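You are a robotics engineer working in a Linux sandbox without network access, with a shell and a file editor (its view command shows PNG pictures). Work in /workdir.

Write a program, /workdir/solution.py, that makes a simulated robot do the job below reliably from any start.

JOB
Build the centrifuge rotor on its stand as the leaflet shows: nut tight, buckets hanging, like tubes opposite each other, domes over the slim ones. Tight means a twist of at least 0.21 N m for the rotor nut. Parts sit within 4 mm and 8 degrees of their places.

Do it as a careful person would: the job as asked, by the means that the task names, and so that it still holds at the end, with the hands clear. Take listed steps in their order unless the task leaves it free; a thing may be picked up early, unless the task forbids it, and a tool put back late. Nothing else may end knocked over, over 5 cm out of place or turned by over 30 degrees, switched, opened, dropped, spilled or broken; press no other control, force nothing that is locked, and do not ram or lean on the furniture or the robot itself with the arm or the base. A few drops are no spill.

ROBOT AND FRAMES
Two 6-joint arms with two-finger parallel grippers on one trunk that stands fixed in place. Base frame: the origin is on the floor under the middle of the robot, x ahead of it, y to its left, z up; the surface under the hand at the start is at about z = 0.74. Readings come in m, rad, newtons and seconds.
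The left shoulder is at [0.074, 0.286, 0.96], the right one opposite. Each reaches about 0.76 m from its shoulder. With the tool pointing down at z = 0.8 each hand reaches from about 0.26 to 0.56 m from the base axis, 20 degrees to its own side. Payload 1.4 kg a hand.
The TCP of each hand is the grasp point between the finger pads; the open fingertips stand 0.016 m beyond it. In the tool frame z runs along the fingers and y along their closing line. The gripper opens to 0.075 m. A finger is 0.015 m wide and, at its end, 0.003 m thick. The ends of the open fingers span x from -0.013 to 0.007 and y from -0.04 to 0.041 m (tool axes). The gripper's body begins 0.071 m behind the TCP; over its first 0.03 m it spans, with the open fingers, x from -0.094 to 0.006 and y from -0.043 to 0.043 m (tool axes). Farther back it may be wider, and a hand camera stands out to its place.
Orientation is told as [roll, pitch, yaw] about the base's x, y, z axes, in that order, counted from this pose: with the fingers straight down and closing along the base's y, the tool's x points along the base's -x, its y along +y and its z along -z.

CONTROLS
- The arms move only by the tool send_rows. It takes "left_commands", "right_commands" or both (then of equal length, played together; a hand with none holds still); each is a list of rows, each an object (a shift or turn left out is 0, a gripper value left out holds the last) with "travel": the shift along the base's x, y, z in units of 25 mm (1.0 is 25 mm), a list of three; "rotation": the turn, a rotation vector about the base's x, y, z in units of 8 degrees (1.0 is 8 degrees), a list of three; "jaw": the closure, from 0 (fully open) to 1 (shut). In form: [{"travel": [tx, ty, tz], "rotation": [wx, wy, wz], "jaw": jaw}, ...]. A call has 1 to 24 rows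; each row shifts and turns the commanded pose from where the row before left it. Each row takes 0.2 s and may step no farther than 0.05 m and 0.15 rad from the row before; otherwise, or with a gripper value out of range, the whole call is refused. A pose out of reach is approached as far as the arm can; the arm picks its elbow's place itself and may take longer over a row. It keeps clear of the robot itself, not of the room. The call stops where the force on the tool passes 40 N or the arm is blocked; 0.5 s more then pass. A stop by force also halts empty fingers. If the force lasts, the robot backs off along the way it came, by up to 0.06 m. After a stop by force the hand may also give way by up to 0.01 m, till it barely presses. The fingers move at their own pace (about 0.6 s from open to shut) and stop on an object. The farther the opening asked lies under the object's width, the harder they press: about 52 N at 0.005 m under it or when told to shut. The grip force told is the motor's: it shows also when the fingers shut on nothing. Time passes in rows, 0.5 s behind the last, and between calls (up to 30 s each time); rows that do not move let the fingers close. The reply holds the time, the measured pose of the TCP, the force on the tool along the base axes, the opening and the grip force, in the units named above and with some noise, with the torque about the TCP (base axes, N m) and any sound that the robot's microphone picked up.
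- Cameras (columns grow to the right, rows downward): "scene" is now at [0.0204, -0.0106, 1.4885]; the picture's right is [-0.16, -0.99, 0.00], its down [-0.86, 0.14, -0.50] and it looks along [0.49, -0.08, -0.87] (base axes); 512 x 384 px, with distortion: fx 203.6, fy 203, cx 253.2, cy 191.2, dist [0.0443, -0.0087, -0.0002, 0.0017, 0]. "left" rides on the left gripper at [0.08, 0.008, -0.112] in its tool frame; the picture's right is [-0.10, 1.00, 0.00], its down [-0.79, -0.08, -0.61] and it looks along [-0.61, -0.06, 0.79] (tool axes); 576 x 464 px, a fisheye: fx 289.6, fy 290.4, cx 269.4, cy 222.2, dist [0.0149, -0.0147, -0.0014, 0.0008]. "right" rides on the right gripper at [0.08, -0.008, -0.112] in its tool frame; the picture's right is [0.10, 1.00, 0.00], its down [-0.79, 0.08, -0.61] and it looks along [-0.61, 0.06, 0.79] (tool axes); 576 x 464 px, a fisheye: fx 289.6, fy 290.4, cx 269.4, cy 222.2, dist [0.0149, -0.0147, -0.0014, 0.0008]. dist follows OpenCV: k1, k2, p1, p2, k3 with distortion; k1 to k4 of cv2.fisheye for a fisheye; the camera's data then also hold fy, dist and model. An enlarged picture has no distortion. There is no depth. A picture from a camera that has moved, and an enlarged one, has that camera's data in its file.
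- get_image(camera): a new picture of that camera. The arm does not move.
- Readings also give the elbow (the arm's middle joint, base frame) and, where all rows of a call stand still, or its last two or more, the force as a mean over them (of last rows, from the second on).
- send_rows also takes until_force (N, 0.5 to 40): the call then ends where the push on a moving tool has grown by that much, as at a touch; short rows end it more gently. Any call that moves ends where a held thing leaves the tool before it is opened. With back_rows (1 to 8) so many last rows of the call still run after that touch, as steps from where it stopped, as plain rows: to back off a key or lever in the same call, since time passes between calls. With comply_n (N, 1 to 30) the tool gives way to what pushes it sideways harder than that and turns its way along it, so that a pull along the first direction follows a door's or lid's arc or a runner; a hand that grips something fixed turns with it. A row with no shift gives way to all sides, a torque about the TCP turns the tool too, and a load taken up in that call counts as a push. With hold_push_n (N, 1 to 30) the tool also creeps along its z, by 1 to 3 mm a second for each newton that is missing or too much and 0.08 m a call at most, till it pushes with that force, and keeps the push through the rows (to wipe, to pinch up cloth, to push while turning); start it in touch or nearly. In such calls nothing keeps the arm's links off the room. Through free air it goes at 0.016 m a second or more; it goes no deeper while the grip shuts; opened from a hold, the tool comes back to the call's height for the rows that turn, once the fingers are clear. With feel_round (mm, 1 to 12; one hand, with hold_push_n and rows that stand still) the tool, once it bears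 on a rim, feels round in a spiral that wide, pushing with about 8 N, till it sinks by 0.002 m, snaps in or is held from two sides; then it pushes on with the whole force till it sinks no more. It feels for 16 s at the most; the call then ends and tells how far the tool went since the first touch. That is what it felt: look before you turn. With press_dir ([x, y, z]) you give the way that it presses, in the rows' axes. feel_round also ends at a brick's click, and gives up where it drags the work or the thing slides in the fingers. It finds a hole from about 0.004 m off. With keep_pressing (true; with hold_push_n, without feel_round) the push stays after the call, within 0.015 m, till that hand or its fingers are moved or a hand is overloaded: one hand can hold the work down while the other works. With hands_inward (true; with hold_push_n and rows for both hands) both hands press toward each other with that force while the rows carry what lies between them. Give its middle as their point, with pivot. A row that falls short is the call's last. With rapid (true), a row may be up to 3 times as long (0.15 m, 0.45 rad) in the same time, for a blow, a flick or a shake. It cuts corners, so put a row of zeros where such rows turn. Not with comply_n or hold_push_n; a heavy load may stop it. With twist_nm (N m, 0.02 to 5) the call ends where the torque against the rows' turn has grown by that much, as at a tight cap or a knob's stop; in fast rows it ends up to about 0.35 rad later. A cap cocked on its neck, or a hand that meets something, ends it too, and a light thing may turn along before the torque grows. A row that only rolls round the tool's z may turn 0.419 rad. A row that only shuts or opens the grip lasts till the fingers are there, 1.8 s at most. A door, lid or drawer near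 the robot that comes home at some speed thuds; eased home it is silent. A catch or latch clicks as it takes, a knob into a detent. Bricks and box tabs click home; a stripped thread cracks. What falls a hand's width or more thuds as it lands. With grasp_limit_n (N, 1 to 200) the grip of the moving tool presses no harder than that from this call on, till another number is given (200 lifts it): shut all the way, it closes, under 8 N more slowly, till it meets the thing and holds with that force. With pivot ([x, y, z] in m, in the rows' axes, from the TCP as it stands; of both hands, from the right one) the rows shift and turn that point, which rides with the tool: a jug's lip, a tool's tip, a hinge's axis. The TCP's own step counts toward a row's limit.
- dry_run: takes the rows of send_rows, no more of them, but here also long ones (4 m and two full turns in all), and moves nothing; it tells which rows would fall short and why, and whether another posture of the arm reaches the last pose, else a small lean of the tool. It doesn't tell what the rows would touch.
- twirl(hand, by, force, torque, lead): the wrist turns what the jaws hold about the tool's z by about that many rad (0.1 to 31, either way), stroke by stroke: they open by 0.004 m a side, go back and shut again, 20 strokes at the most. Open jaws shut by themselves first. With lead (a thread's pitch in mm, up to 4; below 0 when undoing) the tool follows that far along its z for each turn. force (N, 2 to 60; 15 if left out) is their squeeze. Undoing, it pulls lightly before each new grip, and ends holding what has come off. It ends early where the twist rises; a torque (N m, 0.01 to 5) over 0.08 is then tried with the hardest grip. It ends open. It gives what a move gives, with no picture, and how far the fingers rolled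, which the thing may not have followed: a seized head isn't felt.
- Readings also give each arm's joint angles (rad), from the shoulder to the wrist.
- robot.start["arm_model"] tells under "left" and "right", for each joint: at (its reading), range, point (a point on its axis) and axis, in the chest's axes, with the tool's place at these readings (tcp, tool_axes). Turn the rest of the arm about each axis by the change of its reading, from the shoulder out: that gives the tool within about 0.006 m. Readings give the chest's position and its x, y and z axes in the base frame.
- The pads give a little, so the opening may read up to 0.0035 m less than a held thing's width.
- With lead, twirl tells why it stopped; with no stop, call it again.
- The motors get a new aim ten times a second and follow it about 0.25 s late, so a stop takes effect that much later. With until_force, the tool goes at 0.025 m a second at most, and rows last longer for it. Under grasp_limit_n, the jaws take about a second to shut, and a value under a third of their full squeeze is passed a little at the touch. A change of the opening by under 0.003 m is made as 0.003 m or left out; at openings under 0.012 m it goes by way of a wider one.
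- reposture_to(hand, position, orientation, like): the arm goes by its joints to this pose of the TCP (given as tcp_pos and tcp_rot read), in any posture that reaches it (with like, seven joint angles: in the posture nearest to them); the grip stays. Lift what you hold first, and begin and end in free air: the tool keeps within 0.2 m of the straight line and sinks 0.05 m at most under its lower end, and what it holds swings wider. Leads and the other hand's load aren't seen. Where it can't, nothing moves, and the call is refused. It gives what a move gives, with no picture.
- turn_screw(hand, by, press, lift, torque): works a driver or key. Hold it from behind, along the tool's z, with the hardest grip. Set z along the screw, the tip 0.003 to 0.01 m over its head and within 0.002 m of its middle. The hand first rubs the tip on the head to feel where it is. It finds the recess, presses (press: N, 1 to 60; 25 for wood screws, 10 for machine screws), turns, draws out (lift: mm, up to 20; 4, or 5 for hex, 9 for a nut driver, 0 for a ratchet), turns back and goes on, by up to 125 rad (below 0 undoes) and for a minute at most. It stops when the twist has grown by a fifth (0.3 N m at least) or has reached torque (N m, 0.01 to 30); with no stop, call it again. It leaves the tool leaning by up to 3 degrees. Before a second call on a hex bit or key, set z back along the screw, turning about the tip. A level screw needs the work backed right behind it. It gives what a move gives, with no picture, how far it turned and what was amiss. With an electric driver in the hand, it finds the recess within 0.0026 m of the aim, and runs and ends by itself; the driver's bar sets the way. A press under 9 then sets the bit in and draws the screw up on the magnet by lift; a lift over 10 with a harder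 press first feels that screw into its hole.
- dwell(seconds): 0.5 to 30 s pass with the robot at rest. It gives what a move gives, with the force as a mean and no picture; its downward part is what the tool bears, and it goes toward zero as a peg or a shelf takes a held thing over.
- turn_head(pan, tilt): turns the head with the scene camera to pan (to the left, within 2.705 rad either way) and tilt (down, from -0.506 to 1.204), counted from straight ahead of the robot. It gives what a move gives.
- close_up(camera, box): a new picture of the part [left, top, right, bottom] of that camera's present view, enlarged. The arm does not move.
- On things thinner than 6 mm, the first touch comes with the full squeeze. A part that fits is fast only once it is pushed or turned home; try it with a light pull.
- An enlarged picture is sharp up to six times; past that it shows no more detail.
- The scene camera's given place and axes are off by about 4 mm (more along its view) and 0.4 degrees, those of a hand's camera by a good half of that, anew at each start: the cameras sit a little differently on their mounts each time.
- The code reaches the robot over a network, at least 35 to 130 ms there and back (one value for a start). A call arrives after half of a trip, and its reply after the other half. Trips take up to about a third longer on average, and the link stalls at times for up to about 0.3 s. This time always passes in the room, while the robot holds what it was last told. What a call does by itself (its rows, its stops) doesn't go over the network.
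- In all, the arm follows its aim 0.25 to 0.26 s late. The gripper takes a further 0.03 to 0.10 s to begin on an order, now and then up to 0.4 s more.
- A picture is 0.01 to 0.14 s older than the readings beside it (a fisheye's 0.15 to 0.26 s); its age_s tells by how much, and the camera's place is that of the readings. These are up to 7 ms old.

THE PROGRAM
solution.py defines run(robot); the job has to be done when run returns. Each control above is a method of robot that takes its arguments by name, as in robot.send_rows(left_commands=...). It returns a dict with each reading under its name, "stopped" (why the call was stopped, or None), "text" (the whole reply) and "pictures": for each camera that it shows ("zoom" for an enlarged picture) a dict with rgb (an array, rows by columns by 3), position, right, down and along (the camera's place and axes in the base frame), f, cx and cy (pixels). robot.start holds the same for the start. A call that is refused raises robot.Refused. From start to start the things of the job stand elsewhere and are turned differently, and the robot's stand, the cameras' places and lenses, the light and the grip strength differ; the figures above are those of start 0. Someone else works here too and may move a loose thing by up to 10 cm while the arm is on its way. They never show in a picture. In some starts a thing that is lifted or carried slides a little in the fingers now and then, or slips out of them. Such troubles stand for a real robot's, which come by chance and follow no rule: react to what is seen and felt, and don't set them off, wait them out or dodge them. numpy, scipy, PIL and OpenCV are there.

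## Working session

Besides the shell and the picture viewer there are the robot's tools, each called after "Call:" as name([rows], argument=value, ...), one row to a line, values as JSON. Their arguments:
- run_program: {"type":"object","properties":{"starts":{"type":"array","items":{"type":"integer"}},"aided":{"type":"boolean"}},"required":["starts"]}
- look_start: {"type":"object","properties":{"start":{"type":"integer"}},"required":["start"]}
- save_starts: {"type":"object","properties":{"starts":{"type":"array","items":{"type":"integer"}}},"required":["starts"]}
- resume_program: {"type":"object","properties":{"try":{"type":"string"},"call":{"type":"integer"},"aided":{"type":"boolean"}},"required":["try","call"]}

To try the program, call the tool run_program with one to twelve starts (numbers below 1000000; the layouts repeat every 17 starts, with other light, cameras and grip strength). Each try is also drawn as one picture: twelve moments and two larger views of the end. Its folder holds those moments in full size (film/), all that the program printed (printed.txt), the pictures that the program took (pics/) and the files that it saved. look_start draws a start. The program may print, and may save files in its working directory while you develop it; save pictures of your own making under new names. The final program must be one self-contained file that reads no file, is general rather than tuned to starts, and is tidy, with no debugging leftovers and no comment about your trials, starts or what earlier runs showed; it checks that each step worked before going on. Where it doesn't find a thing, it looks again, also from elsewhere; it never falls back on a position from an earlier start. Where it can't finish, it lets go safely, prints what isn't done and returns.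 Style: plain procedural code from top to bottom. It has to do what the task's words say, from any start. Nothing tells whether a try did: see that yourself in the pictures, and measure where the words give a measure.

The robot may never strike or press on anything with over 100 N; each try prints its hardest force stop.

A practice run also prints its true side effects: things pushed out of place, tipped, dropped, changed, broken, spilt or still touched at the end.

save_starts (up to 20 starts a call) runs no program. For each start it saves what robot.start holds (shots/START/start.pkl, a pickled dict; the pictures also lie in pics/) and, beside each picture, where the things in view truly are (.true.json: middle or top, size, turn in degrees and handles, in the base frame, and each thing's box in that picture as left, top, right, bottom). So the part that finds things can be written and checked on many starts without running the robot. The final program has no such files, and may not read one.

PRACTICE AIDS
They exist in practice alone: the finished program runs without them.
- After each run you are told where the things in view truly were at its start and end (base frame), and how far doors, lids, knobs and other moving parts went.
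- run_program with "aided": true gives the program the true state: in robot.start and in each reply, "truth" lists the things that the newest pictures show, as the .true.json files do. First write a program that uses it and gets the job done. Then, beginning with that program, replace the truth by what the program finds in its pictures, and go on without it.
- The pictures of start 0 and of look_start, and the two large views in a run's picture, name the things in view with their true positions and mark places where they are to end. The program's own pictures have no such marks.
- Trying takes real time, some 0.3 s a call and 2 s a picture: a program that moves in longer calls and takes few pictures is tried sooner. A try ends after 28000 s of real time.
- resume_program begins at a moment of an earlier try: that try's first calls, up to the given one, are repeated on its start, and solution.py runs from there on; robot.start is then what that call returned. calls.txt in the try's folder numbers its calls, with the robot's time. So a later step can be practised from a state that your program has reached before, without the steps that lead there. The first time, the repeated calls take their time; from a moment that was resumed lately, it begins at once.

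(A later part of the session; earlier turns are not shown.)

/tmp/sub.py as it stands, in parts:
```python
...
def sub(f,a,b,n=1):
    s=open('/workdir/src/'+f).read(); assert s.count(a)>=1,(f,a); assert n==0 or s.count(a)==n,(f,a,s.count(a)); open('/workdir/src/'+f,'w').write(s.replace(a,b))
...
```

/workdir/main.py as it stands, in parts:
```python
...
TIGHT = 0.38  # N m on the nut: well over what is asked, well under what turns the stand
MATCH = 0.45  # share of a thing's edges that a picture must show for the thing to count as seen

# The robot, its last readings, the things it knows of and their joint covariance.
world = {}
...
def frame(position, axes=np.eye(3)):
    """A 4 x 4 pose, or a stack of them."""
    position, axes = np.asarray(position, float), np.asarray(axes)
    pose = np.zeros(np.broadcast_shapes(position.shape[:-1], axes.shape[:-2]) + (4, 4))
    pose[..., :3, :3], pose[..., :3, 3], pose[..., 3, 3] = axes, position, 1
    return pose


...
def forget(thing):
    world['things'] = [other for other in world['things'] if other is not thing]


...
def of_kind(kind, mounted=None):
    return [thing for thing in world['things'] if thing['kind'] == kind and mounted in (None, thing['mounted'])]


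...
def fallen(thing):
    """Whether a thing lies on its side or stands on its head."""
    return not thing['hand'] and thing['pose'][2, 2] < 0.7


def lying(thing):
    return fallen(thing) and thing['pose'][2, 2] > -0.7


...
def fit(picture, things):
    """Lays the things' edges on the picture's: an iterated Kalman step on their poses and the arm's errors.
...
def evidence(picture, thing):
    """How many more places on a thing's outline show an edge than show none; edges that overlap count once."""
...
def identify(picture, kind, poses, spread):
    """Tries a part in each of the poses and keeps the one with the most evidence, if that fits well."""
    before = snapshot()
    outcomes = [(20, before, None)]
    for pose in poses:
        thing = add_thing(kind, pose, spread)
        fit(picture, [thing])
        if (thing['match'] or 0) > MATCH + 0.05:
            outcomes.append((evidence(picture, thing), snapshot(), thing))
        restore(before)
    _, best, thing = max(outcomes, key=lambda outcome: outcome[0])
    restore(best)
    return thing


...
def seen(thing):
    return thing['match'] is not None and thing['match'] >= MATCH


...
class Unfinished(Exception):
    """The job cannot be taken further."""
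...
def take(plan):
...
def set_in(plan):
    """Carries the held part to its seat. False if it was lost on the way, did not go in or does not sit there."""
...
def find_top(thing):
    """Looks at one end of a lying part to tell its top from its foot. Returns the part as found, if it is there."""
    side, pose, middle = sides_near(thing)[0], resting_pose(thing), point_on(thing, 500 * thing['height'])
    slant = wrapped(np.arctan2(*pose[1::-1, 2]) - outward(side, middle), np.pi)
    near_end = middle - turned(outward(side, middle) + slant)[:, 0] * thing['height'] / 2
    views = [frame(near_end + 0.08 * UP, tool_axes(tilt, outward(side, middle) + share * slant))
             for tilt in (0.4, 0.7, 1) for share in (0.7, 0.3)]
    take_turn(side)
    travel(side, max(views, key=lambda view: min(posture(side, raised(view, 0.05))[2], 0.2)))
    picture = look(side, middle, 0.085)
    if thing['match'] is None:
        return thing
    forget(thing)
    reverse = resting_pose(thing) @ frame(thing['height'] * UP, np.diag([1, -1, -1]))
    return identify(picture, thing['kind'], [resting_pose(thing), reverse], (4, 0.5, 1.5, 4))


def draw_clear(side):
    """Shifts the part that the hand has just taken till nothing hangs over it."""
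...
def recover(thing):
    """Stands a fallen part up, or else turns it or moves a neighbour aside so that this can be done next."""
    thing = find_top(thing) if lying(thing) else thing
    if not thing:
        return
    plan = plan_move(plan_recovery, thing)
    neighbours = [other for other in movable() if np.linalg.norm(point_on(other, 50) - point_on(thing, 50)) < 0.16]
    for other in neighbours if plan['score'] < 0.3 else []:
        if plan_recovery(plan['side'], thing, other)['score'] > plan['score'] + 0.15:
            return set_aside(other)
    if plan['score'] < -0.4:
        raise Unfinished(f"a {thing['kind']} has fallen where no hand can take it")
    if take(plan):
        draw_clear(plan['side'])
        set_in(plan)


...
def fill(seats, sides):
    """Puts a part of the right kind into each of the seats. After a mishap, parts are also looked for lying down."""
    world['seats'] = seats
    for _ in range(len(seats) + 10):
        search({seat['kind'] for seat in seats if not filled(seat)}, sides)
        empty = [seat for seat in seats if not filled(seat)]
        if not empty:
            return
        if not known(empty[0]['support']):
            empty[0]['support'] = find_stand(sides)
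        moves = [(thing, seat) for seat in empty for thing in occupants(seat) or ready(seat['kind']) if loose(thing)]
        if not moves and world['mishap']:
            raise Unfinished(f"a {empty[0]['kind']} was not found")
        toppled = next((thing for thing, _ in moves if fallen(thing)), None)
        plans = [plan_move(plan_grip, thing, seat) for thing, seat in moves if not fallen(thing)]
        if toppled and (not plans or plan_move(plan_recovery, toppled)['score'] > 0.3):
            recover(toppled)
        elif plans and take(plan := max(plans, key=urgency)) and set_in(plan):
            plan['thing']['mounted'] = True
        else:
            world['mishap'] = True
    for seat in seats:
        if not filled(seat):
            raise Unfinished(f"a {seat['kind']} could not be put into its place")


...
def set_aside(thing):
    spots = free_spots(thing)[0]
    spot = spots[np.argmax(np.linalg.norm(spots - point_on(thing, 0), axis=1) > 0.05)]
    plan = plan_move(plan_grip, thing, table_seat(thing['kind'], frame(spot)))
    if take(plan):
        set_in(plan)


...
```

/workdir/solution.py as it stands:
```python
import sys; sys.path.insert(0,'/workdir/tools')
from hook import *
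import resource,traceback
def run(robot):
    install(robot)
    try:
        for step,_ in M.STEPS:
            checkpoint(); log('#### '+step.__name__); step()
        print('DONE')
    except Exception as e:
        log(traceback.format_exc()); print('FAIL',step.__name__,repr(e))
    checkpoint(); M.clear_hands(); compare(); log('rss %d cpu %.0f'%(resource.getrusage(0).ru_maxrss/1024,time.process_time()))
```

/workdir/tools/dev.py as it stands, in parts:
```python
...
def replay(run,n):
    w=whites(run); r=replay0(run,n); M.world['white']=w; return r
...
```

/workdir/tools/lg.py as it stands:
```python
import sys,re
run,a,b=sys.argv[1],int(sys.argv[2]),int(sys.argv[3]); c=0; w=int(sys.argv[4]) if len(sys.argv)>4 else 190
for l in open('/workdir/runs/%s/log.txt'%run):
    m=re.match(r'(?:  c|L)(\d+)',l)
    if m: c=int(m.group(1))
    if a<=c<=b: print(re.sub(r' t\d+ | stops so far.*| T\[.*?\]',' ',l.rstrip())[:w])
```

```bash
cd /workdir && for d in runs/031_start2* runs/032_start301; do echo "$(basename $d) $(grep -E '^== take' $d/log.txt | awk '/^== take c/{l=($0~/LYING/); s=$0; sub(/.*score/,"",s); sub(/ .*/,"",s)} /->/{if(l) printf "%s(%s) ", substr($NF,1,1), s}') | $(tail -1 $d/printed.txt | cut -c1-90)"; done; python tools/lg.py 032_start301 213 300 170 | grep -v "^L" | grep "==\|OFF\|left the" 
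```

```text
031_start200 T(0.40) T(1.00)  | DONE
031_start201  | FAIL fasten_nut Unfinished('a nut was not found')
031_start202  | DONE
031_start203 T(0.98)  | DONE
031_start204 T(0.40) T(0.96)  | DONE
031_start205 T(0.08) T(1.00)  | DONE
031_start206 T(0.40) T(1.00) T(0.40) T(1.00)  | DONE
031_start207  | FAIL insert_adapters error("OpenCV(4.12.0) /io/opencv/modules/imgproc/src/imgwarp.cpp:1703
031_start208 F(0.19) F(0.23) F(0.23) F(0.26) F(0.23)  | FAIL hang_buckets Unfinished('a bucket could not be put into its place')
031_start209 T(1.00)  | DONE
031_start210 T(1.00) T(1.00) T(1.00) T(1.00)  | FAIL insert_tubes Unfinished('a slim tube was not found')
031_start211 F(-0.33) F(-0.33) F(-0.37) F(-0.37)  | FAIL insert_tubes Unfinished('a slim tube could not be put into its place')
032_start301 T(0.40) T(1.00) T(0.40) T(1.00)  | DONE
== take -> True
== set_in c213 left bucket score1.17 tilt51 take-40 put-50 seat [500.2 -154.5 770.1] axis [0.0 0.0 1.0]
  c215 l n4 d[8.2 1.7 18.3] r[0.5 -2.7 -0.1] -> [646.6 331.2 865.4] F[0.0 -0.2 -0.4]  w0.0 stopped in row 4 (left hand): the held thing left the tool; the commanded pose 
== set_in -> False
   OFF bucket [500.1 3.7 1.8] match None
== take c276 left bucket score0.40 tilt114 take-20 put0 LYING seat [348.3 176.6 764.9] axis [0.7 0.7 0.0]
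== take -> True
== set_in c287 left bucket score0.40 tilt114 take-20 put0 seat [348.2 176.5 764.9] axis [0.7 0.7 0.0]
```

```bash
cd /workdir && cat > /tmp/e41.py <<'EOF'
exec(open('/tmp/sub.py').read().split('# ---- base')[0])
sub('a_base.py', """for the thing to count as seen
""", """for the thing to count as seen
PROOF = 20  # evidence that it takes to tell how a fallen part lies
""")
sub('c_vision.py', "outcomes = [(20, before, None)]", "outcomes = [(PROOF, before, None)]")
sub('f_steps.py', """    if thing['match'] is None:
        return thing
    forget(thing)
""", """    if thing['match'] is None or (seen(thing) and evidence(picture, thing) <= PROOF):
        return thing
    forget(thing)
""")
sub('f_steps.py', '''    """Stands a fallen part up, or else turns it or moves a neighbour aside so that this can be done next."""
    thing = find_top(thing) if lying(thing) else thing
    if not thing:
        return
''', '''    """Stands a fallen part up, or else turns it or moves a neighbour aside so that this can be done next.

    False if the attempt has led to nothing.
    """
    thing = find_top(thing) if lying(thing) else thing
    if not thing:
        return False
''')
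sub('f_steps.py', """    if take(plan):
        draw_clear(plan['side'])
        set_in(plan)
""", """    if not take(plan):
        return False
    draw_clear(plan['side'])
    set_in(plan)
    return True
""")
sub('f_steps.py', """    world['seats'] = seats
""", """    world['seats'], in_vain = seats, 0
""")
sub('f_steps.py', """            recover(toppled)
""", """            in_vain += not recover(toppled)
            if in_vain > 3:
                raise Unfinished(f"a fallen {toppled['kind']} could not be taken up")
""")
sub('f_steps.py', """frame(spot)))
    if take(plan):
        set_in(plan)
""", """frame(spot)))
    return take(plan) and set_in(plan)
""")
EOF
python /tmp/e41.py && python tools/build.py && awk 'length>120' main.py | wc -l && python - <<'EOF'
import sys; sys.path.insert(0,'/workdir/tools')
from dev import *
pic,_=replay('032_start304',375); M.fit(pic,M.world['things'])
t=[t for t in M.of_kind('bucket') if M.fallen(t)][0]; print(t['match'],M.evidence(pic,t))
EOF
diff <(cat src_032/*.py) <(cat src/*.py); grep -n "#" main.py | grep -v "# ------" | cut -c1-150; cp -r src src_033; cp main.py solution.py
```

```text
0
0.7222222222222222 11.666666666666666
18a19
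> PROOF = 20  # evidence that it takes to tell how a fallen part lies
847c848
<     outcomes = [(20, before, None)]
---
>     outcomes = [(PROOF, before, None)]
1572c1573
<     if thing['match'] is None:
---
>     if thing['match'] is None or (seen(thing) and evidence(picture, thing) <= PROOF):
1590c1591,1594
<     """Stands a fallen part up, or else turns it or moves a neighbour aside so that this can be done next."""
---
>     """Stands a fallen part up, or else turns it or moves a neighbour aside so that this can be done next.
> 
>     False if the attempt has led to nothing.
>     """
1593c1597
<         return
---
>         return False
1601,1603c1605,1609
<     if take(plan):
<         draw_clear(plan['side'])
<         set_in(plan)
---
>     if not take(plan):
>         return False
>     draw_clear(plan['side'])
>     set_in(plan)
>     return True
1608,1609c1614,1615
<     return [thing for thing in of_kind(seat['kind'])
<             if not thing['hand'] and not fallen(thing) and off_seat(thing, seat)[0] < 25 and off_seat(thing, seat)[1] > -15]
---
>     standing = [thing for thing in of_kind(seat['kind']) if not thing['hand'] and not fallen(thing)]
>     return [thing for thing in standing if off_seat(thing, seat)[0] < 25 and off_seat(thing, seat)[1] > -15]
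1618c1624
<     world['seats'] = seats
---
>     world['seats'], in_vain = seats, 0
1632c1638,1640
<             recover(toppled)
---
>             in_vain += not recover(toppled)
>             if in_vain > 3:
>                 raise Unfinished(f"a fallen {toppled['kind']} could not be taken up")
1653,1654c1661
<     if take(plan):
<         set_in(plan)
---
>     return take(plan) and set_in(plan)
14:ON_ITS_SIDE = np.array([[0.0, 0, 1], [0, 1, 0], [-1, 0, 0]])  # the axes of a part that lies with its top along x
16:OVERHEAD = 0.022  # room kept over things on the way
17:TIGHT = 0.38  # N m on the nut: well over what is asked, well under what turns the stand
18:MATCH = 0.45  # share of a thing's edges that a picture must show for the thing to count as seen
19:PROOF = 20  # evidence that it takes to tell how a fallen part lies
21:# The robot, its last readings, the things it knows of and their joint covariance.
119:# Spread of what parts the true tool from its readings: joint offsets, sag under gravity, shift and
120:# turn of the arm's base, of the tool, and a rest that belongs to the present posture alone.
289:# A finger from the tip back: tool z, tool x of the edge away from the camera, thickness.
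308:TOPPLING = ['blue adapter', 'yellow adapter', 'dome', 'bucket', 'wide tube', 'slim tube']  # these may come to lie down
310:# Least and most (brightness, red over green, blue over green), as logarithms against the table's own colour.
1103:# Per part: its width at the grip and the fingertips' height over its foot (mm), and the squeeze (N).
1238:    if kind == 'bucket':  # not over the pins
1290:# Where a hand goes to look over the table: x, y to its own side, z, tilt, heading to its own side.
```

Call:
run_program(starts=[397,398,399,400,401,402,403,404,405,406,407,408])

```text
start 397: the program ran to its end; ended at 1066 s after 652 calls; force stops 0; side effects: none; picture: runs/033_start397/film.png
truly, at the start (base frame, m): rotor stand middle [0.502, -0.03, 0.804], turned -117.0 degrees; rotor yoke middle [0.362, 0.18, 0.755], turned -88.0 degrees; rotor bucket middle [0.636, 0.356, 0.784], turned -119.0 degrees; blue tube adapter middle [0.453, -0.163, 0.787], turned -67.0 degrees; wide spin tube middle [0.566, -0.221, 0.803], turned -85.0 degrees; rotor bucket middle [0.498, 0.331, 0.784], turned -117.0 degrees; yellow tube adapter middle [0.484, -0.351, 0.787], turned -97.0 degrees; slim spin tube middle [0.571, -0.278, 0.803], turned -85.0 degrees; aerosol dome middle [0.334, -0.129, 0.77], turned -102.0 degrees; rotor bucket middle [0.57, 0.231, 0.784], turned -96.0 degrees; blue tube adapter middle [0.407, -0.469, 0.787], turned -106.0 degrees; wide spin tube middle [0.576, -0.336, 0.803], turned -85.0 degrees; rotor bucket middle [0.55, 0.152, 0.784], turned -100.0 degrees; yellow tube adapter middle [0.432, -0.287, 0.787], turned -95.0 degrees; slim spin tube middle [0.581, -0.394, 0.803], turned -85.0 degrees; aerosol dome middle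 [0.331, -0.282, 0.77], turned -116.0 degrees
truly, at the end (base frame, m): rotor stand middle [0.502, -0.03, 0.804], turned -118.0 degrees; rotor yoke middle [0.502, -0.03, 0.84], turned -119.0 degrees; rotor bucket middle [0.568, -0.067, 0.814], turned 152.0 degrees; blue tube adapter middle [0.538, 0.037, 0.822], turned -54.0 degrees; wide spin tube middle [0.539, 0.038, 0.84], turned -55.0 degrees; rotor bucket middle [0.437, 0.007, 0.814], turned 151.0 degrees; yellow tube adapter middle [0.569, -0.066, 0.822], turned -65.0 degrees; slim spin tube middle [0.438, 0.007, 0.84], turned -45.0 degrees; aerosol dome middle [0.568, -0.067, 0.879], turned -117.0 degrees; rotor bucket middle [0.468, -0.096, 0.814], turned -119.0 degrees; blue tube adapter middle [0.468, -0.095, 0.822], turned -52.0 degrees; wide spin tube middle [0.469, -0.095, 0.84], turned -49.0 degrees; rotor bucket middle [0.538, 0.037, 0.814], turned -119.0 degrees; yellow tube adapter middle [0.438, 0.007, 0.822], turned -55.0 degrees; slim spin tube middle [0.569, -0.066, 0.84], turned -51.0 degrees; aerosol dome middle [0.437, 0.007, 0.879], turned -87.0 degrees
The nut is tightened with 0.52 N m.
The rotor is built.

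start 398: the program ran to its end; ended at 1125 s after 684 calls; force stops 0; side effects: none; picture: runs/033_start398/film.png
truly, at the start (base frame, m): rotor stand middle [0.494, -0.083, 0.804], turned -93.0 degrees; rotor yoke middle [0.384, 0.178, 0.755], turned -107.0 degrees; rotor bucket middle [0.51, 0.345, 0.784], turned -108.0 degrees; blue tube adapter middle [0.458, -0.235, 0.787], turned -85.0 degrees; wide spin tube middle [0.609, -0.21, 0.803], turned -90.0 degrees; rotor bucket middle [0.636, 0.277, 0.784], turned -75.0 degrees; yellow tube adapter middle [0.427, -0.352, 0.787], turned -108.0 degrees; slim spin tube middle [0.608, -0.268, 0.803], turned -90.0 degrees; aerosol dome middle [0.341, -0.208, 0.77], turned -88.0 degrees; rotor bucket middle [0.585, 0.2, 0.784], turned -90.0 degrees; blue tube adapter middle [0.558, -0.46, 0.787], turned -78.0 degrees; wide spin tube middle [0.608, -0.326, 0.803], turned -90.0 degrees; rotor bucket middle [0.595, 0.085, 0.784], turned -85.0 degrees; yellow tube adapter middle [0.332, -0.14, 0.787], turned -85.0 degrees; slim spin tube middle [0.608, -0.384, 0.803], turned -90.0 degrees; aerosol dome middle [0.323, -0.309, 0.77], turned -115.0 degrees
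truly, at the end (base frame, m): rotor stand middle [0.494, -0.083, 0.804], turned -93.0 degrees; rotor yoke middle [0.494, -0.083, 0.84], turned -92.0 degrees; rotor bucket middle [0.42, -0.08, 0.814], turned 178.0 degrees; blue tube adapter middle [0.42, -0.08, 0.822], turned -70.0 degrees; wide spin tube middle [0.57, -0.085, 0.84], turned -75.0 degrees; rotor bucket middle [0.569, -0.086, 0.814], turned 177.0 degrees; yellow tube adapter middle [0.497, -0.007, 0.822], turned -63.0 degrees; slim spin tube middle [0.493, -0.157, 0.84], turned -70.0 degrees; aerosol dome middle [0.497, -0.007, 0.879], turned -73.0 degrees; rotor bucket middle [0.497, -0.007, 0.814], turned -92.0 degrees; blue tube adapter middle [0.569, -0.085, 0.822], turned -38.0 degrees; wide spin tube middle [0.421, -0.079, 0.84], turned -55.0 degrees; rotor bucket middle [0.492, -0.157, 0.814], turned -92.0 degrees; yellow tube adapter middle [0.493, -0.157, 0.822], turned -95.0 degrees; slim spin tube middle [0.498, -0.007, 0.84], turned -46.0 degrees; aerosol dome middle [0.492, -0.157, 0.879], turned -124.0 degrees
The nut is tightened with 0.51 N m.
A blue adapter has slipped out of the fingers.
The rotor is built.

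start 399: the program ran to its end; ended at 1089 s after 658 calls; force stops 0; side effects: none; picture: runs/033_start399/film.png
truly, at the start (base frame, m): rotor stand middle [0.5, -0.079, 0.804], turned -53.0 degrees; rotor yoke middle [0.41, 0.178, 0.755], turned -98.0 degrees; rotor bucket middle [0.487, 0.359, 0.784], turned -73.0 degrees; blue tube adapter middle [0.45, -0.207, 0.787], turned -93.0 degrees; wide spin tube middle [0.614, -0.248, 0.803], turned -103.0 degrees; rotor bucket middle [0.578, 0.28, 0.784], turned -88.0 degrees; yellow tube adapter middle [0.466, -0.355, 0.787], turned -73.0 degrees; slim spin tube middle [0.601, -0.304, 0.803], turned -103.0 degrees; aerosol dome middle [0.308, -0.204, 0.77], turned -104.0 degrees; rotor bucket middle [0.573, 0.184, 0.784], turned -79.0 degrees; blue tube adapter middle [0.47, -0.453, 0.787], turned -58.0 degrees; wide spin tube middle [0.588, -0.361, 0.803], turned -103.0 degrees; rotor bucket middle [0.577, 0.067, 0.784], turned -97.0 degrees; yellow tube adapter middle [0.475, -0.284, 0.787], turned -107.0 degrees; slim spin tube middle [0.575, -0.417, 0.803], turned -103.0 degrees; aerosol dome middle [0.338, -0.313, 0.77], turned -79.0 degrees
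truly, at the end (base frame, m): rotor stand middle [0.5, -0.079, 0.804], turned -54.0 degrees; rotor yoke middle [0.5, -0.079, 0.84], turned -143.0 degrees; rotor bucket middle [0.456, -0.019, 0.814], turned -53.0 degrees; blue tube adapter middle [0.441, -0.125, 0.822], turned -103.0 degrees; wide spin tube middle [0.56, -0.036, 0.84], turned -66.0 degrees; rotor bucket middle [0.545, -0.139, 0.814], turned -53.0 degrees; yellow tube adapter middle [0.456, -0.018, 0.822], turned -34.0 degrees; slim spin tube middle [0.546, -0.139, 0.84], turned -83.0 degrees; aerosol dome middle [0.455, -0.018, 0.879], turned -109.0 degrees; rotor bucket middle [0.441, -0.125, 0.814], turned -143.0 degrees; blue tube adapter middle [0.56, -0.035, 0.822], turned -8.0 degrees; wide spin tube middle [0.441, -0.125, 0.84], turned -73.0 degrees; rotor bucket middle [0.56, -0.035, 0.814], turned -143.0 degrees; yellow tube adapter middle [0.545, -0.139, 0.822], turned -91.0 degrees; slim spin tube middle [0.456, -0.018, 0.84], turned -63.0 degrees; aerosol dome middle [0.544, -0.139, 0.879], turned -58.0 degrees
The nut is tightened with 0.48 N m.
A wide tube has slipped out of the fingers.
The rotor is built.

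start 400: the program ran to its end; ended at 1081 s after 666 calls; force stops 0; side effects: none; picture: runs/033_start400/film.png
truly, at the start (base frame, m): rotor stand middle [0.495, -0.053, 0.804], turned -69.0 degrees; rotor yoke middle [0.403, 0.177, 0.755], turned -91.0 degrees; rotor bucket middle [0.52, 0.343, 0.784], turned -89.0 degrees; blue tube adapter middle [0.447, -0.188, 0.787], turned -81.0 degrees; wide spin tube middle [0.614, -0.246, 0.803], turned -103.0 degrees; rotor bucket middle [0.635, 0.28, 0.784], turned -118.0 degrees; yellow tube adapter middle [0.476, -0.362, 0.787], turned -74.0 degrees; slim spin tube middle [0.601, -0.302, 0.803], turned -103.0 degrees; aerosol dome middle [0.358, -0.133, 0.77], turned -97.0 degrees; rotor bucket middle [0.573, 0.189, 0.784], turned -100.0 degrees; blue tube adapter middle [0.405, -0.467, 0.787], turned -95.0 degrees; wide spin tube middle [0.588, -0.359, 0.803], turned -103.0 degrees; rotor bucket middle [0.601, 0.105, 0.784], turned -80.0 degrees; yellow tube adapter middle [0.469, -0.278, 0.787], turned -107.0 degrees; slim spin tube middle [0.574, -0.415, 0.803], turned -103.0 degrees; aerosol dome middle [0.366, -0.218, 0.77], turned -71.0 degrees
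truly, at the end (base frame, m): rotor stand middle [0.495, -0.053, 0.804], turned -69.0 degrees; rotor yoke middle [0.495, -0.053, 0.84], turned -69.0 degrees; rotor bucket middle [0.467, 0.017, 0.814], turned -69.0 degrees; blue tube adapter middle [0.564, -0.025, 0.822], turned -75.0 degrees; wide spin tube middle [0.565, -0.025, 0.84], turned -73.0 degrees; rotor bucket middle [0.564, -0.026, 0.814], turned -160.0 degrees; yellow tube adapter middle [0.467, 0.017, 0.822], turned -28.0 degrees; slim spin tube middle [0.468, 0.017, 0.84], turned -63.0 degrees; aerosol dome middle [0.467, 0.017, 0.879], turned -91.0 degrees; rotor bucket middle [0.425, -0.08, 0.814], turned -159.0 degrees; blue tube adapter middle [0.426, -0.079, 0.822], turned -36.0 degrees; wide spin tube middle [0.426, -0.079, 0.84], turned -63.0 degrees; rotor bucket middle [0.522, -0.122, 0.814], turned -69.0 degrees; yellow tube adapter middle [0.522, -0.122, 0.822], turned -87.0 degrees; slim spin tube middle [0.521, -0.122, 0.84], turned -69.0 degrees; aerosol dome middle [0.521, -0.121, 0.879], turned -61.0 degrees
The nut is tightened with 0.51 N m.
The rotor is built.

start 401: the program ran to its end; ended at 1307 s after 782 calls; force stops 0; side effects: none; picture: runs/033_start401/film.png
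truly, at the start (base frame, m): rotor stand middle [0.495, -0.032, 0.804], turned -73.0 degrees; rotor yoke middle [0.397, 0.158, 0.755], turned -89.0 degrees; rotor bucket middle [0.659, 0.373, 0.784], turned -106.0 degrees; blue tube adapter middle [0.374, -0.122, 0.787], turned -53.0 degrees; wide spin tube middle [0.601, -0.268, 0.803], turned -89.0 degrees; rotor bucket middle [0.474, 0.321, 0.784], turned -86.0 degrees; yellow tube adapter middle [0.451, -0.352, 0.787], turned -72.0 degrees; slim spin tube middle [0.602, -0.326, 0.803], turned -89.0 degrees; aerosol dome middle [0.447, -0.234, 0.77], turned -81.0 degrees; rotor bucket middle [0.577, 0.225, 0.784], turned -97.0 degrees; blue tube adapter middle [0.422, -0.454, 0.787], turned -67.0 degrees; wide spin tube middle [0.604, -0.384, 0.803], turned -89.0 degrees; rotor bucket middle [0.563, 0.135, 0.784], turned -101.0 degrees; yellow tube adapter middle [0.522, -0.191, 0.787], turned -70.0 degrees; slim spin tube middle [0.605, -0.442, 0.803], turned -89.0 degrees; aerosol dome middle [0.328, -0.203, 0.77], turned -84.0 degrees
truly, at the end (base frame, m): rotor stand middle [0.495, -0.032, 0.804], turned -73.0 degrees; rotor yoke middle [0.495, -0.032, 0.84], turned -73.0 degrees; rotor bucket middle [0.567, -0.01, 0.814], turned -163.0 degrees; blue tube adapter middle [0.425, -0.054, 0.822], turned -48.0 degrees; wide spin tube middle [0.425, -0.053, 0.84], turned -62.0 degrees; rotor bucket middle [0.424, -0.054, 0.814], turned -163.0 degrees; yellow tube adapter middle [0.518, -0.104, 0.822], turned -39.0 degrees; slim spin tube middle [0.518, -0.104, 0.84], turned -59.0 degrees; aerosol dome middle [0.473, 0.04, 0.879], turned -51.0 degrees; rotor bucket middle [0.518, -0.104, 0.814], turned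 -73.0 degrees; blue tube adapter middle [0.566, -0.01, 0.822], turned -12.0 degrees; wide spin tube middle [0.566, -0.009, 0.84], turned -49.0 degrees; rotor bucket middle [0.473, 0.039, 0.814], turned -73.0 degrees; yellow tube adapter middle [0.473, 0.04, 0.822], turned -46.0 degrees; slim spin tube middle [0.473, 0.04, 0.84], turned -36.0 degrees; aerosol dome middle [0.517, -0.103, 0.879], turned -79.0 degrees
The nut is tightened with 0.44 N m.
A bucket has slipped out of the fingers.
A bucket has slipped out of the fingers.
The rotor is built.

start 402: the program ran to its end; ended at 1280 s after 754 calls; force stops 0; side effects: none; picture: runs/033_start402/film.png
truly, at the start (base frame, m): rotor stand middle [0.473, -0.025, 0.804], turned -79.0 degrees; rotor yoke middle [0.41, 0.209, 0.755], turned -99.0 degrees; rotor bucket middle [0.612, 0.366, 0.784], turned -114.0 degrees; blue tube adapter middle [0.445, -0.21, 0.787], turned -107.0 degrees; wide spin tube middle [0.58, -0.252, 0.803], turned -107.0 degrees; rotor bucket middle [0.599, 0.261, 0.784], turned -92.0 degrees; yellow tube adapter middle [0.433, -0.345, 0.787], turned -89.0 degrees; slim spin tube middle [0.563, -0.308, 0.803], turned -107.0 degrees; aerosol dome middle [0.299, -0.196, 0.77], turned -97.0 degrees; rotor bucket middle [0.579, 0.184, 0.784], turned -82.0 degrees; blue tube adapter middle [0.329, -0.457, 0.787], turned -57.0 degrees; wide spin tube middle [0.547, -0.363, 0.803], turned -107.0 degrees; rotor bucket middle [0.572, 0.088, 0.784], turned -90.0 degrees; yellow tube adapter middle [0.52, -0.169, 0.787], turned -65.0 degrees; slim spin tube middle [0.53, -0.419, 0.803], turned -107.0 degrees; aerosol dome middle [0.324, -0.284, 0.77], turned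 -92.0 degrees
truly, at the end (base frame, m): rotor stand middle [0.473, -0.025, 0.804], turned -79.0 degrees; rotor yoke middle [0.473, -0.025, 0.84], turned -79.0 degrees; rotor bucket middle [0.547, -0.011, 0.814], turned -170.0 degrees; blue tube adapter middle [0.548, -0.011, 0.822], turned -98.0 degrees; wide spin tube middle [0.548, -0.011, 0.84], turned -72.0 degrees; rotor bucket middle [0.399, -0.039, 0.814], turned -170.0 degrees; yellow tube adapter middle [0.488, -0.097, 0.822], turned -58.0 degrees; slim spin tube middle [0.46, 0.05, 0.84], turned -66.0 degrees; aerosol dome middle [0.487, -0.098, 0.879], turned -143.0 degrees; rotor bucket middle [0.459, 0.049, 0.814], turned -79.0 degrees; blue tube adapter middle [0.4, -0.039, 0.822], turned 7.0 degrees; wide spin tube middle [0.401, -0.038, 0.84], turned -62.0 degrees; rotor bucket middle [0.488, -0.098, 0.814], turned -79.0 degrees; yellow tube adapter middle [0.459, 0.05, 0.822], turned -45.0 degrees; slim spin tube middle [0.488, -0.097, 0.84], turned -68.0 degrees; aerosol dome middle [0.459, 0.05, 0.879], turned -83.0 degrees
The nut is tightened with 0.62 N m.
A bucket has slipped out of the fingers.
A dome has slipped out of the fingers.
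The rotor is built.

start 403: the program ran to its end; ended at 1120 s after 693 calls; force stops 0; side effects: none; picture: runs/033_start403/film.png
truly, at the start (base frame, m): rotor stand middle [0.492, -0.063, 0.804], turned -77.0 degrees; rotor yoke middle [0.356, 0.212, 0.755], turned -85.0 degrees; rotor bucket middle [0.613, 0.348, 0.784], turned -68.0 degrees; blue tube adapter middle [0.343, -0.118, 0.787], turned -115.0 degrees; wide spin tube middle [0.553, -0.248, 0.803], turned -87.0 degrees; rotor bucket middle [0.543, 0.261, 0.784], turned -86.0 degrees; yellow tube adapter middle [0.456, -0.366, 0.787], turned -104.0 degrees; slim spin tube middle [0.557, -0.306, 0.803], turned -87.0 degrees; aerosol dome middle [0.458, -0.221, 0.77], turned -70.0 degrees; rotor bucket middle [0.557, 0.184, 0.784], turned -91.0 degrees; blue tube adapter middle [0.4, -0.443, 0.787], turned -91.0 degrees; wide spin tube middle [0.56, -0.364, 0.803], turned -87.0 degrees; rotor bucket middle [0.537, 0.101, 0.784], turned -112.0 degrees; yellow tube adapter middle [0.434, -0.299, 0.787], turned -91.0 degrees; slim spin tube middle [0.564, -0.422, 0.803], turned -87.0 degrees; aerosol dome middle [0.297, -0.285, 0.77], turned -93.0 degrees
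truly, at the end (base frame, m): rotor stand middle [0.492, -0.064, 0.804], turned -77.0 degrees; rotor yoke middle [0.492, -0.064, 0.84], turned -77.0 degrees; rotor bucket middle [0.509, -0.136, 0.814], turned -77.0 degrees; blue tube adapter middle [0.42, -0.08, 0.822], turned -121.0 degrees; wide spin tube middle [0.42, -0.08, 0.84], turned -62.0 degrees; rotor bucket middle [0.476, 0.01, 0.814], turned -77.0 degrees; yellow tube adapter middle [0.476, 0.011, 0.822], turned -44.0 degrees; slim spin tube middle [0.509, -0.137, 0.84], turned -61.0 degrees; aerosol dome middle [0.476, 0.01, 0.879], turned -45.0 degrees; rotor bucket middle [0.419, -0.081, 0.814], turned -167.0 degrees; blue tube adapter middle [0.566, -0.046, 0.822], turned -42.0 degrees; wide spin tube middle [0.566, -0.046, 0.84], turned -52.0 degrees; rotor bucket middle [0.565, -0.046, 0.814], turned -167.0 degrees; yellow tube adapter middle [0.51, -0.136, 0.822], turned -72.0 degrees; slim spin tube middle [0.477, 0.01, 0.84], turned -36.0 degrees; aerosol dome middle [0.509, -0.136, 0.879], turned -108.0 degrees
The nut is tightened with 0.39 N m.
The rotor is built.

start 404: the program ran to its end; ended at 1011 s after 626 calls; force stops 0; side effects: none; picture: runs/033_start404/film.png
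truly, at the start (base frame, m): rotor stand middle [0.508, -0.065, 0.804], turned -124.0 degrees; rotor yoke middle [0.378, 0.166, 0.755], turned -89.0 degrees; rotor bucket middle [0.589, 0.337, 0.784], turned -85.0 degrees; blue tube adapter middle [0.424, -0.192, 0.787], turned -103.0 degrees; wide spin tube middle [0.591, -0.221, 0.803], turned -94.0 degrees; rotor bucket middle [0.585, 0.261, 0.784], turned -93.0 degrees; yellow tube adapter middle [0.465, -0.351, 0.787], turned -100.0 degrees; slim spin tube middle [0.587, -0.279, 0.803], turned -94.0 degrees; aerosol dome middle [0.329, -0.153, 0.77], turned -94.0 degrees; rotor bucket middle [0.535, 0.177, 0.784], turned -82.0 degrees; blue tube adapter middle [0.449, -0.475, 0.787], turned -68.0 degrees; wide spin tube middle [0.583, -0.337, 0.803], turned -94.0 degrees; rotor bucket middle [0.537, 0.077, 0.784], turned -98.0 degrees; yellow tube adapter middle [0.496, -0.285, 0.787], turned -88.0 degrees; slim spin tube middle [0.58, -0.395, 0.803], turned -94.0 degrees; aerosol dome middle [0.346, -0.285, 0.77], turned -129.0 degrees
truly, at the end (base frame, m): rotor stand middle [0.508, -0.065, 0.804], turned -124.0 degrees; rotor yoke middle [0.507, -0.065, 0.84], turned -124.0 degrees; rotor bucket middle [0.467, -0.127, 0.814], turned -124.0 degrees; blue tube adapter middle [0.467, -0.127, 0.822], turned -93.0 degrees; wide spin tube middle [0.551, -0.003, 0.84], turned -69.0 degrees; rotor bucket middle [0.55, -0.004, 0.814], turned -124.0 degrees; yellow tube adapter middle [0.446, -0.022, 0.822], turned -55.0 degrees; slim spin tube middle [0.447, -0.022, 0.84], turned -60.0 degrees; aerosol dome middle [0.57, -0.106, 0.879], turned -105.0 degrees; rotor bucket middle [0.57, -0.106, 0.814],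 turned -34.0 degrees; blue tube adapter middle [0.551, -0.003, 0.822], turned -13.0 degrees; wide spin tube middle [0.468, -0.127, 0.84], turned -64.0 degrees; rotor bucket middle [0.446, -0.022, 0.814], turned -34.0 degrees; yellow tube adapter middle [0.57, -0.106, 0.822], turned -74.0 degrees; aerosol dome middle [0.445, -0.022, 0.879], turned -99.0 degrees; rotor nut middle [0.508, -0.065, 0.864], turned 29.0 degrees
The nut is tightened with 0.52 N m.
The rotor is built.

start 405: the program ran to its end; ended at 1238 s after 731 calls; force stops 0; side effects: none; picture: runs/033_start405/film.png
truly, at the start (base frame, m): rotor stand middle [0.49, -0.045, 0.804], turned -76.0 degrees; rotor yoke middle [0.391, 0.175, 0.755], turned -90.0 degrees; rotor bucket middle [0.488, 0.386, 0.784], turned -63.0 degrees; blue tube adapter middle [0.46, -0.167, 0.787], turned -101.0 degrees; wide spin tube middle [0.536, -0.286, 0.803], turned -67.0 degrees; rotor bucket middle [0.542, 0.291, 0.784], turned -96.0 degrees; yellow tube adapter middle [0.437, -0.349, 0.787], turned -90.0 degrees; slim spin tube middle [0.559, -0.34, 0.803], turned -67.0 degrees; aerosol dome middle [0.319, -0.153, 0.77], turned -54.0 degrees; rotor bucket middle [0.589, 0.177, 0.784], turned -81.0 degrees; blue tube adapter middle [0.401, -0.448, 0.787], turned -94.0 degrees; wide spin tube middle [0.582, -0.393, 0.803], turned -67.0 degrees; rotor bucket middle [0.559, 0.085, 0.784], turned -68.0 degrees; yellow tube adapter middle [0.56, -0.16, 0.787], turned -77.0 degrees; slim spin tube middle [0.605, -0.446, 0.803], turned -67.0 degrees; aerosol dome middle [0.396, -0.268, 0.77], turned -105.0 degrees
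truly, at the end (base frame, m): rotor stand middle [0.49, -0.044, 0.804], turned -77.0 degrees; rotor yoke middle [0.49, -0.044, 0.84], turned -76.0 degrees; rotor bucket middle [0.417, -0.062, 0.814], turned -166.0 degrees; blue tube adapter middle [0.417, -0.061, 0.822], turned -88.0 degrees; wide spin tube middle [0.417, -0.061, 0.84], turned -32.0 degrees; rotor bucket middle [0.471, 0.028, 0.814], turned -77.0 degrees; yellow tube adapter middle [0.507, -0.117, 0.822], turned -60.0 degrees; slim spin tube middle [0.506, -0.117, 0.84], turned -42.0 degrees; aerosol dome middle [0.508, -0.117, 0.879], turned -64.0 degrees; rotor bucket middle [0.564, -0.027, 0.814], turned -166.0 degrees; blue tube adapter middle [0.564, -0.027, 0.822], turned -39.0 degrees; wide spin tube middle [0.564, -0.026, 0.84], turned -22.0 degrees; rotor bucket middle [0.508, -0.117, 0.814], turned -76.0 degrees; yellow tube adapter middle [0.471, 0.028, 0.822], turned -53.0 degrees; slim spin tube middle [0.47, 0.028, 0.84], turned -12.0 degrees; aerosol dome middle [0.471, 0.029, 0.879], turned -69.0 degrees
The nut is tightened with 0.51 N m.
The rotor is built.

start 406: the program ran to its end; ended at 1083 s after 643 calls; force stops 0; side effects: none; picture: runs/033_start406/film.png
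truly, at the start (base frame, m): rotor stand middle [0.506, -0.093, 0.804], turned -110.0 degrees; rotor yoke middle [0.395, 0.176, 0.755], turned -85.0 degrees; rotor bucket middle [0.676, 0.278, 0.784], turned -59.0 degrees; blue tube adapter middle [0.337, -0.156, 0.787], turned -88.0 degrees; wide spin tube middle [0.553, -0.258, 0.803], turned -83.0 degrees; rotor bucket middle [0.556, 0.232, 0.784], turned -66.0 degrees; yellow tube adapter middle [0.474, -0.395, 0.787], turned -86.0 degrees; slim spin tube middle [0.56, -0.316, 0.803], turned -83.0 degrees; aerosol dome middle [0.309, -0.24, 0.77], turned -116.0 degrees; rotor bucket middle [0.56, 0.124, 0.784], turned -94.0 degrees; blue tube adapter middle [0.546, -0.501, 0.787], turned -87.0 degrees; wide spin tube middle [0.567, -0.373, 0.803], turned -83.0 degrees; rotor bucket middle [0.587, 0.041, 0.784], turned -109.0 degrees; yellow tube adapter middle [0.46, -0.323, 0.787], turned -108.0 degrees; slim spin tube middle [0.574, -0.431, 0.803], turned -83.0 degrees; aerosol dome middle [0.34, -0.349, 0.77], turned -81.0 degrees
truly, at the end (base frame, m): rotor stand middle [0.504, -0.095, 0.804], turned -101.0 degrees; rotor yoke middle [0.504, -0.095, 0.84], turned -102.0 degrees; rotor bucket middle [0.487, -0.169, 0.814], turned -102.0 degrees; blue tube adapter middle [0.43, -0.079, 0.822], turned -89.0 degrees; wide spin tube middle [0.43, -0.078, 0.84], turned -58.0 degrees; rotor bucket middle [0.577, -0.109, 0.814], turned 168.0 degrees; yellow tube adapter middle [0.519, -0.02, 0.822], turned -39.0 degrees; slim spin tube middle [0.486, -0.169, 0.84], turned -63.0 degrees; aerosol dome middle [0.488, -0.169, 0.879], turned -127.0 degrees; rotor bucket middle [0.43, -0.079, 0.814], turned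 168.0 degrees; blue tube adapter middle [0.577, -0.109, 0.822], turned -42.0 degrees; wide spin tube middle [0.577, -0.11, 0.84], turned -53.0 degrees; rotor bucket middle [0.519, -0.021, 0.814], turned -103.0 degrees; yellow tube adapter middle [0.487, -0.169, 0.822], turned -88.0 degrees; slim spin tube middle [0.52, -0.02, 0.84], turned -38.0 degrees; aerosol dome middle [0.519, -0.021, 0.879], turned -42.0 degrees
The nut is tightened with 0.51 N m.
The rotor is built.

start 407: the program ran to its end; ended at 1132 s after 684 calls; force stops 0; side effects: none; picture: runs/033_start407/film.png
truly, at the start (base frame, m): rotor stand middle [0.488, -0.024, 0.804], turned -76.0 degrees; rotor yoke middle [0.412, 0.213, 0.755], turned -83.0 degrees; rotor bucket middle [0.572, 0.361, 0.784], turned -96.0 degrees; blue tube adapter middle [0.52, -0.176, 0.787], turned -87.0 degrees; wide spin tube middle [0.57, -0.276, 0.803], turned -91.0 degrees; rotor bucket middle [0.581, 0.267, 0.784], turned -88.0 degrees; yellow tube adapter middle [0.464, -0.346, 0.787], turned -101.0 degrees; slim spin tube middle [0.568, -0.334, 0.803], turned -91.0 degrees; aerosol dome middle [0.348, -0.196, 0.77], turned -73.0 degrees; rotor bucket middle [0.585, 0.196, 0.784], turned -94.0 degrees; blue tube adapter middle [0.44, -0.472, 0.787], turned -83.0 degrees; wide spin tube middle [0.567, -0.392, 0.803], turned -91.0 degrees; rotor bucket middle [0.573, 0.102, 0.784], turned -95.0 degrees; yellow tube adapter middle [0.434, -0.28, 0.787], turned -100.0 degrees; slim spin tube middle [0.566, -0.45, 0.803], turned -91.0 degrees; aerosol dome middle [0.347, -0.282, 0.77], turned -79.0 degrees
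truly, at the end (base frame, m): rotor stand middle [0.488, -0.024, 0.804], turned -77.0 degrees; rotor yoke middle [0.488, -0.024, 0.84], turned -77.0 degrees; rotor bucket middle [0.47, 0.049, 0.814], turned -77.0 degrees; blue tube adapter middle [0.56, -0.007, 0.822], turned -71.0 degrees; wide spin tube middle [0.416, -0.039, 0.84], turned -57.0 degrees; rotor bucket middle [0.416, -0.04, 0.814], turned -167.0 degrees; yellow tube adapter middle [0.47, 0.049, 0.822], turned -55.0 degrees; slim spin tube middle [0.505, -0.096, 0.84], turned -62.0 degrees; aerosol dome middle [0.47, 0.049, 0.879], turned -54.0 degrees; rotor bucket middle [0.56, -0.006, 0.814], turned -167.0 degrees; blue tube adapter middle [0.416, -0.04, 0.822], turned -23.0 degrees; wide spin tube middle [0.56, -0.008, 0.84], turned -49.0 degrees; rotor bucket middle [0.505, -0.097, 0.814], turned -77.0 degrees; yellow tube adapter middle [0.505, -0.096, 0.822], turned -79.0 degrees; slim spin tube middle [0.471, 0.049, 0.84], turned -31.0 degrees; aerosol dome middle [0.505, -0.096, 0.879], turned -59.0 degrees
The nut is tightened with 0.42 N m.
The rotor is built.

start 408: the program ran to its end; ended at 1122 s after 687 calls; force stops 0; side effects: none; picture: runs/033_start408/film.png
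truly, at the start (base frame, m): rotor stand middle [0.485, -0.025, 0.804], turned -75.0 degrees; rotor yoke middle [0.391, 0.235, 0.755], turned -115.0 degrees; rotor bucket middle [0.66, 0.364, 0.784], turned -120.0 degrees; blue tube adapter middle [0.452, -0.164, 0.787], turned -77.0 degrees; wide spin tube middle [0.57, -0.194, 0.803], turned -90.0 degrees; rotor bucket middle [0.628, 0.271, 0.784], turned -71.0 degrees; yellow tube adapter middle [0.457, -0.355, 0.787], turned -83.0 degrees; slim spin tube middle [0.57, -0.252, 0.803], turned -90.0 degrees; aerosol dome middle [0.344, -0.126, 0.77], turned -54.0 degrees; rotor bucket middle [0.575, 0.184, 0.784], turned -85.0 degrees; blue tube adapter middle [0.359, -0.448, 0.787], turned -124.0 degrees; wide spin tube middle [0.569, -0.31, 0.803], turned -90.0 degrees; rotor bucket middle [0.598, 0.105, 0.784], turned -92.0 degrees; yellow tube adapter middle [0.424, -0.282, 0.787], turned -92.0 degrees; slim spin tube middle [0.569, -0.368, 0.803], turned -90.0 degrees; aerosol dome middle [0.308, -0.282, 0.77], turned -98.0 degrees
truly, at the end (base frame, m): rotor stand middle [0.485, -0.025, 0.804], turned -75.0 degrees; rotor yoke middle [0.485, -0.025, 0.84], turned -165.0 degrees; rotor bucket middle [0.465, 0.047, 0.814], turned -75.0 degrees; blue tube adapter middle [0.559, -0.006, 0.822], turned -67.0 degrees; wide spin tube middle [0.559, -0.006, 0.84], turned -70.0 degrees; rotor bucket middle [0.558, -0.006, 0.814], turned -165.0 degrees; yellow tube adapter middle [0.465, 0.047, 0.822], turned -34.0 degrees; slim spin tube middle [0.506, -0.098, 0.84], turned -71.0 degrees; aerosol dome middle [0.465, 0.047, 0.879], turned -44.0 degrees; rotor bucket middle [0.413, -0.044, 0.814], turned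 -165.0 degrees; blue tube adapter middle [0.413, -0.043, 0.822], turned -59.0 degrees; wide spin tube middle [0.414, -0.043, 0.84], turned -50.0 degrees; rotor bucket middle [0.505, -0.097, 0.814], turned -76.0 degrees; yellow tube adapter middle [0.505, -0.098, 0.822], turned -73.0 degrees; slim spin tube middle [0.466, 0.047, 0.84], turned -40.0 degrees; aerosol dome middle [0.506, -0.097, 0.879], turned -108.0 degrees
The nut is tightened with 0.50 N m.
A bucket has slipped out of the fingers.
The rotor is built.
```

```bash
cd /workdir; ls runs/033_start404 runs/033_start404/film; ls runs/033_start404/pics | tail -12; head -5 runs/033_start406/calls.txt | cut -c1-200; ls runs/033_start406/pics | wc -l; cmp main.py solution.py && echo same
```

```text
runs/033_start404:
calls.txt
film
film.png
pics
printed.txt
solution.py

runs/033_start404/film:
00_0s.png
01_39s.png
02_84s.png
03_119s.png
04_178s.png
05_259s.png
06_327s.png
07_459s.png
08_630s.png
09_776s.png
10_908s.png
11_1011s.png
672_zoom.json
672_zoom.png
675_zoom.json
675_zoom.png
676_zoom.json
676_zoom.png
677_zoom.json
677_zoom.png
678_zoom.json
678_zoom.png
679_zoom.json
679_zoom.png
1 4.0 s send_rows
2 7.1 s send_rows
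3 7.5 s get_image
4 8.4 s close_up
5 11.4 s send_rows
316
same
```

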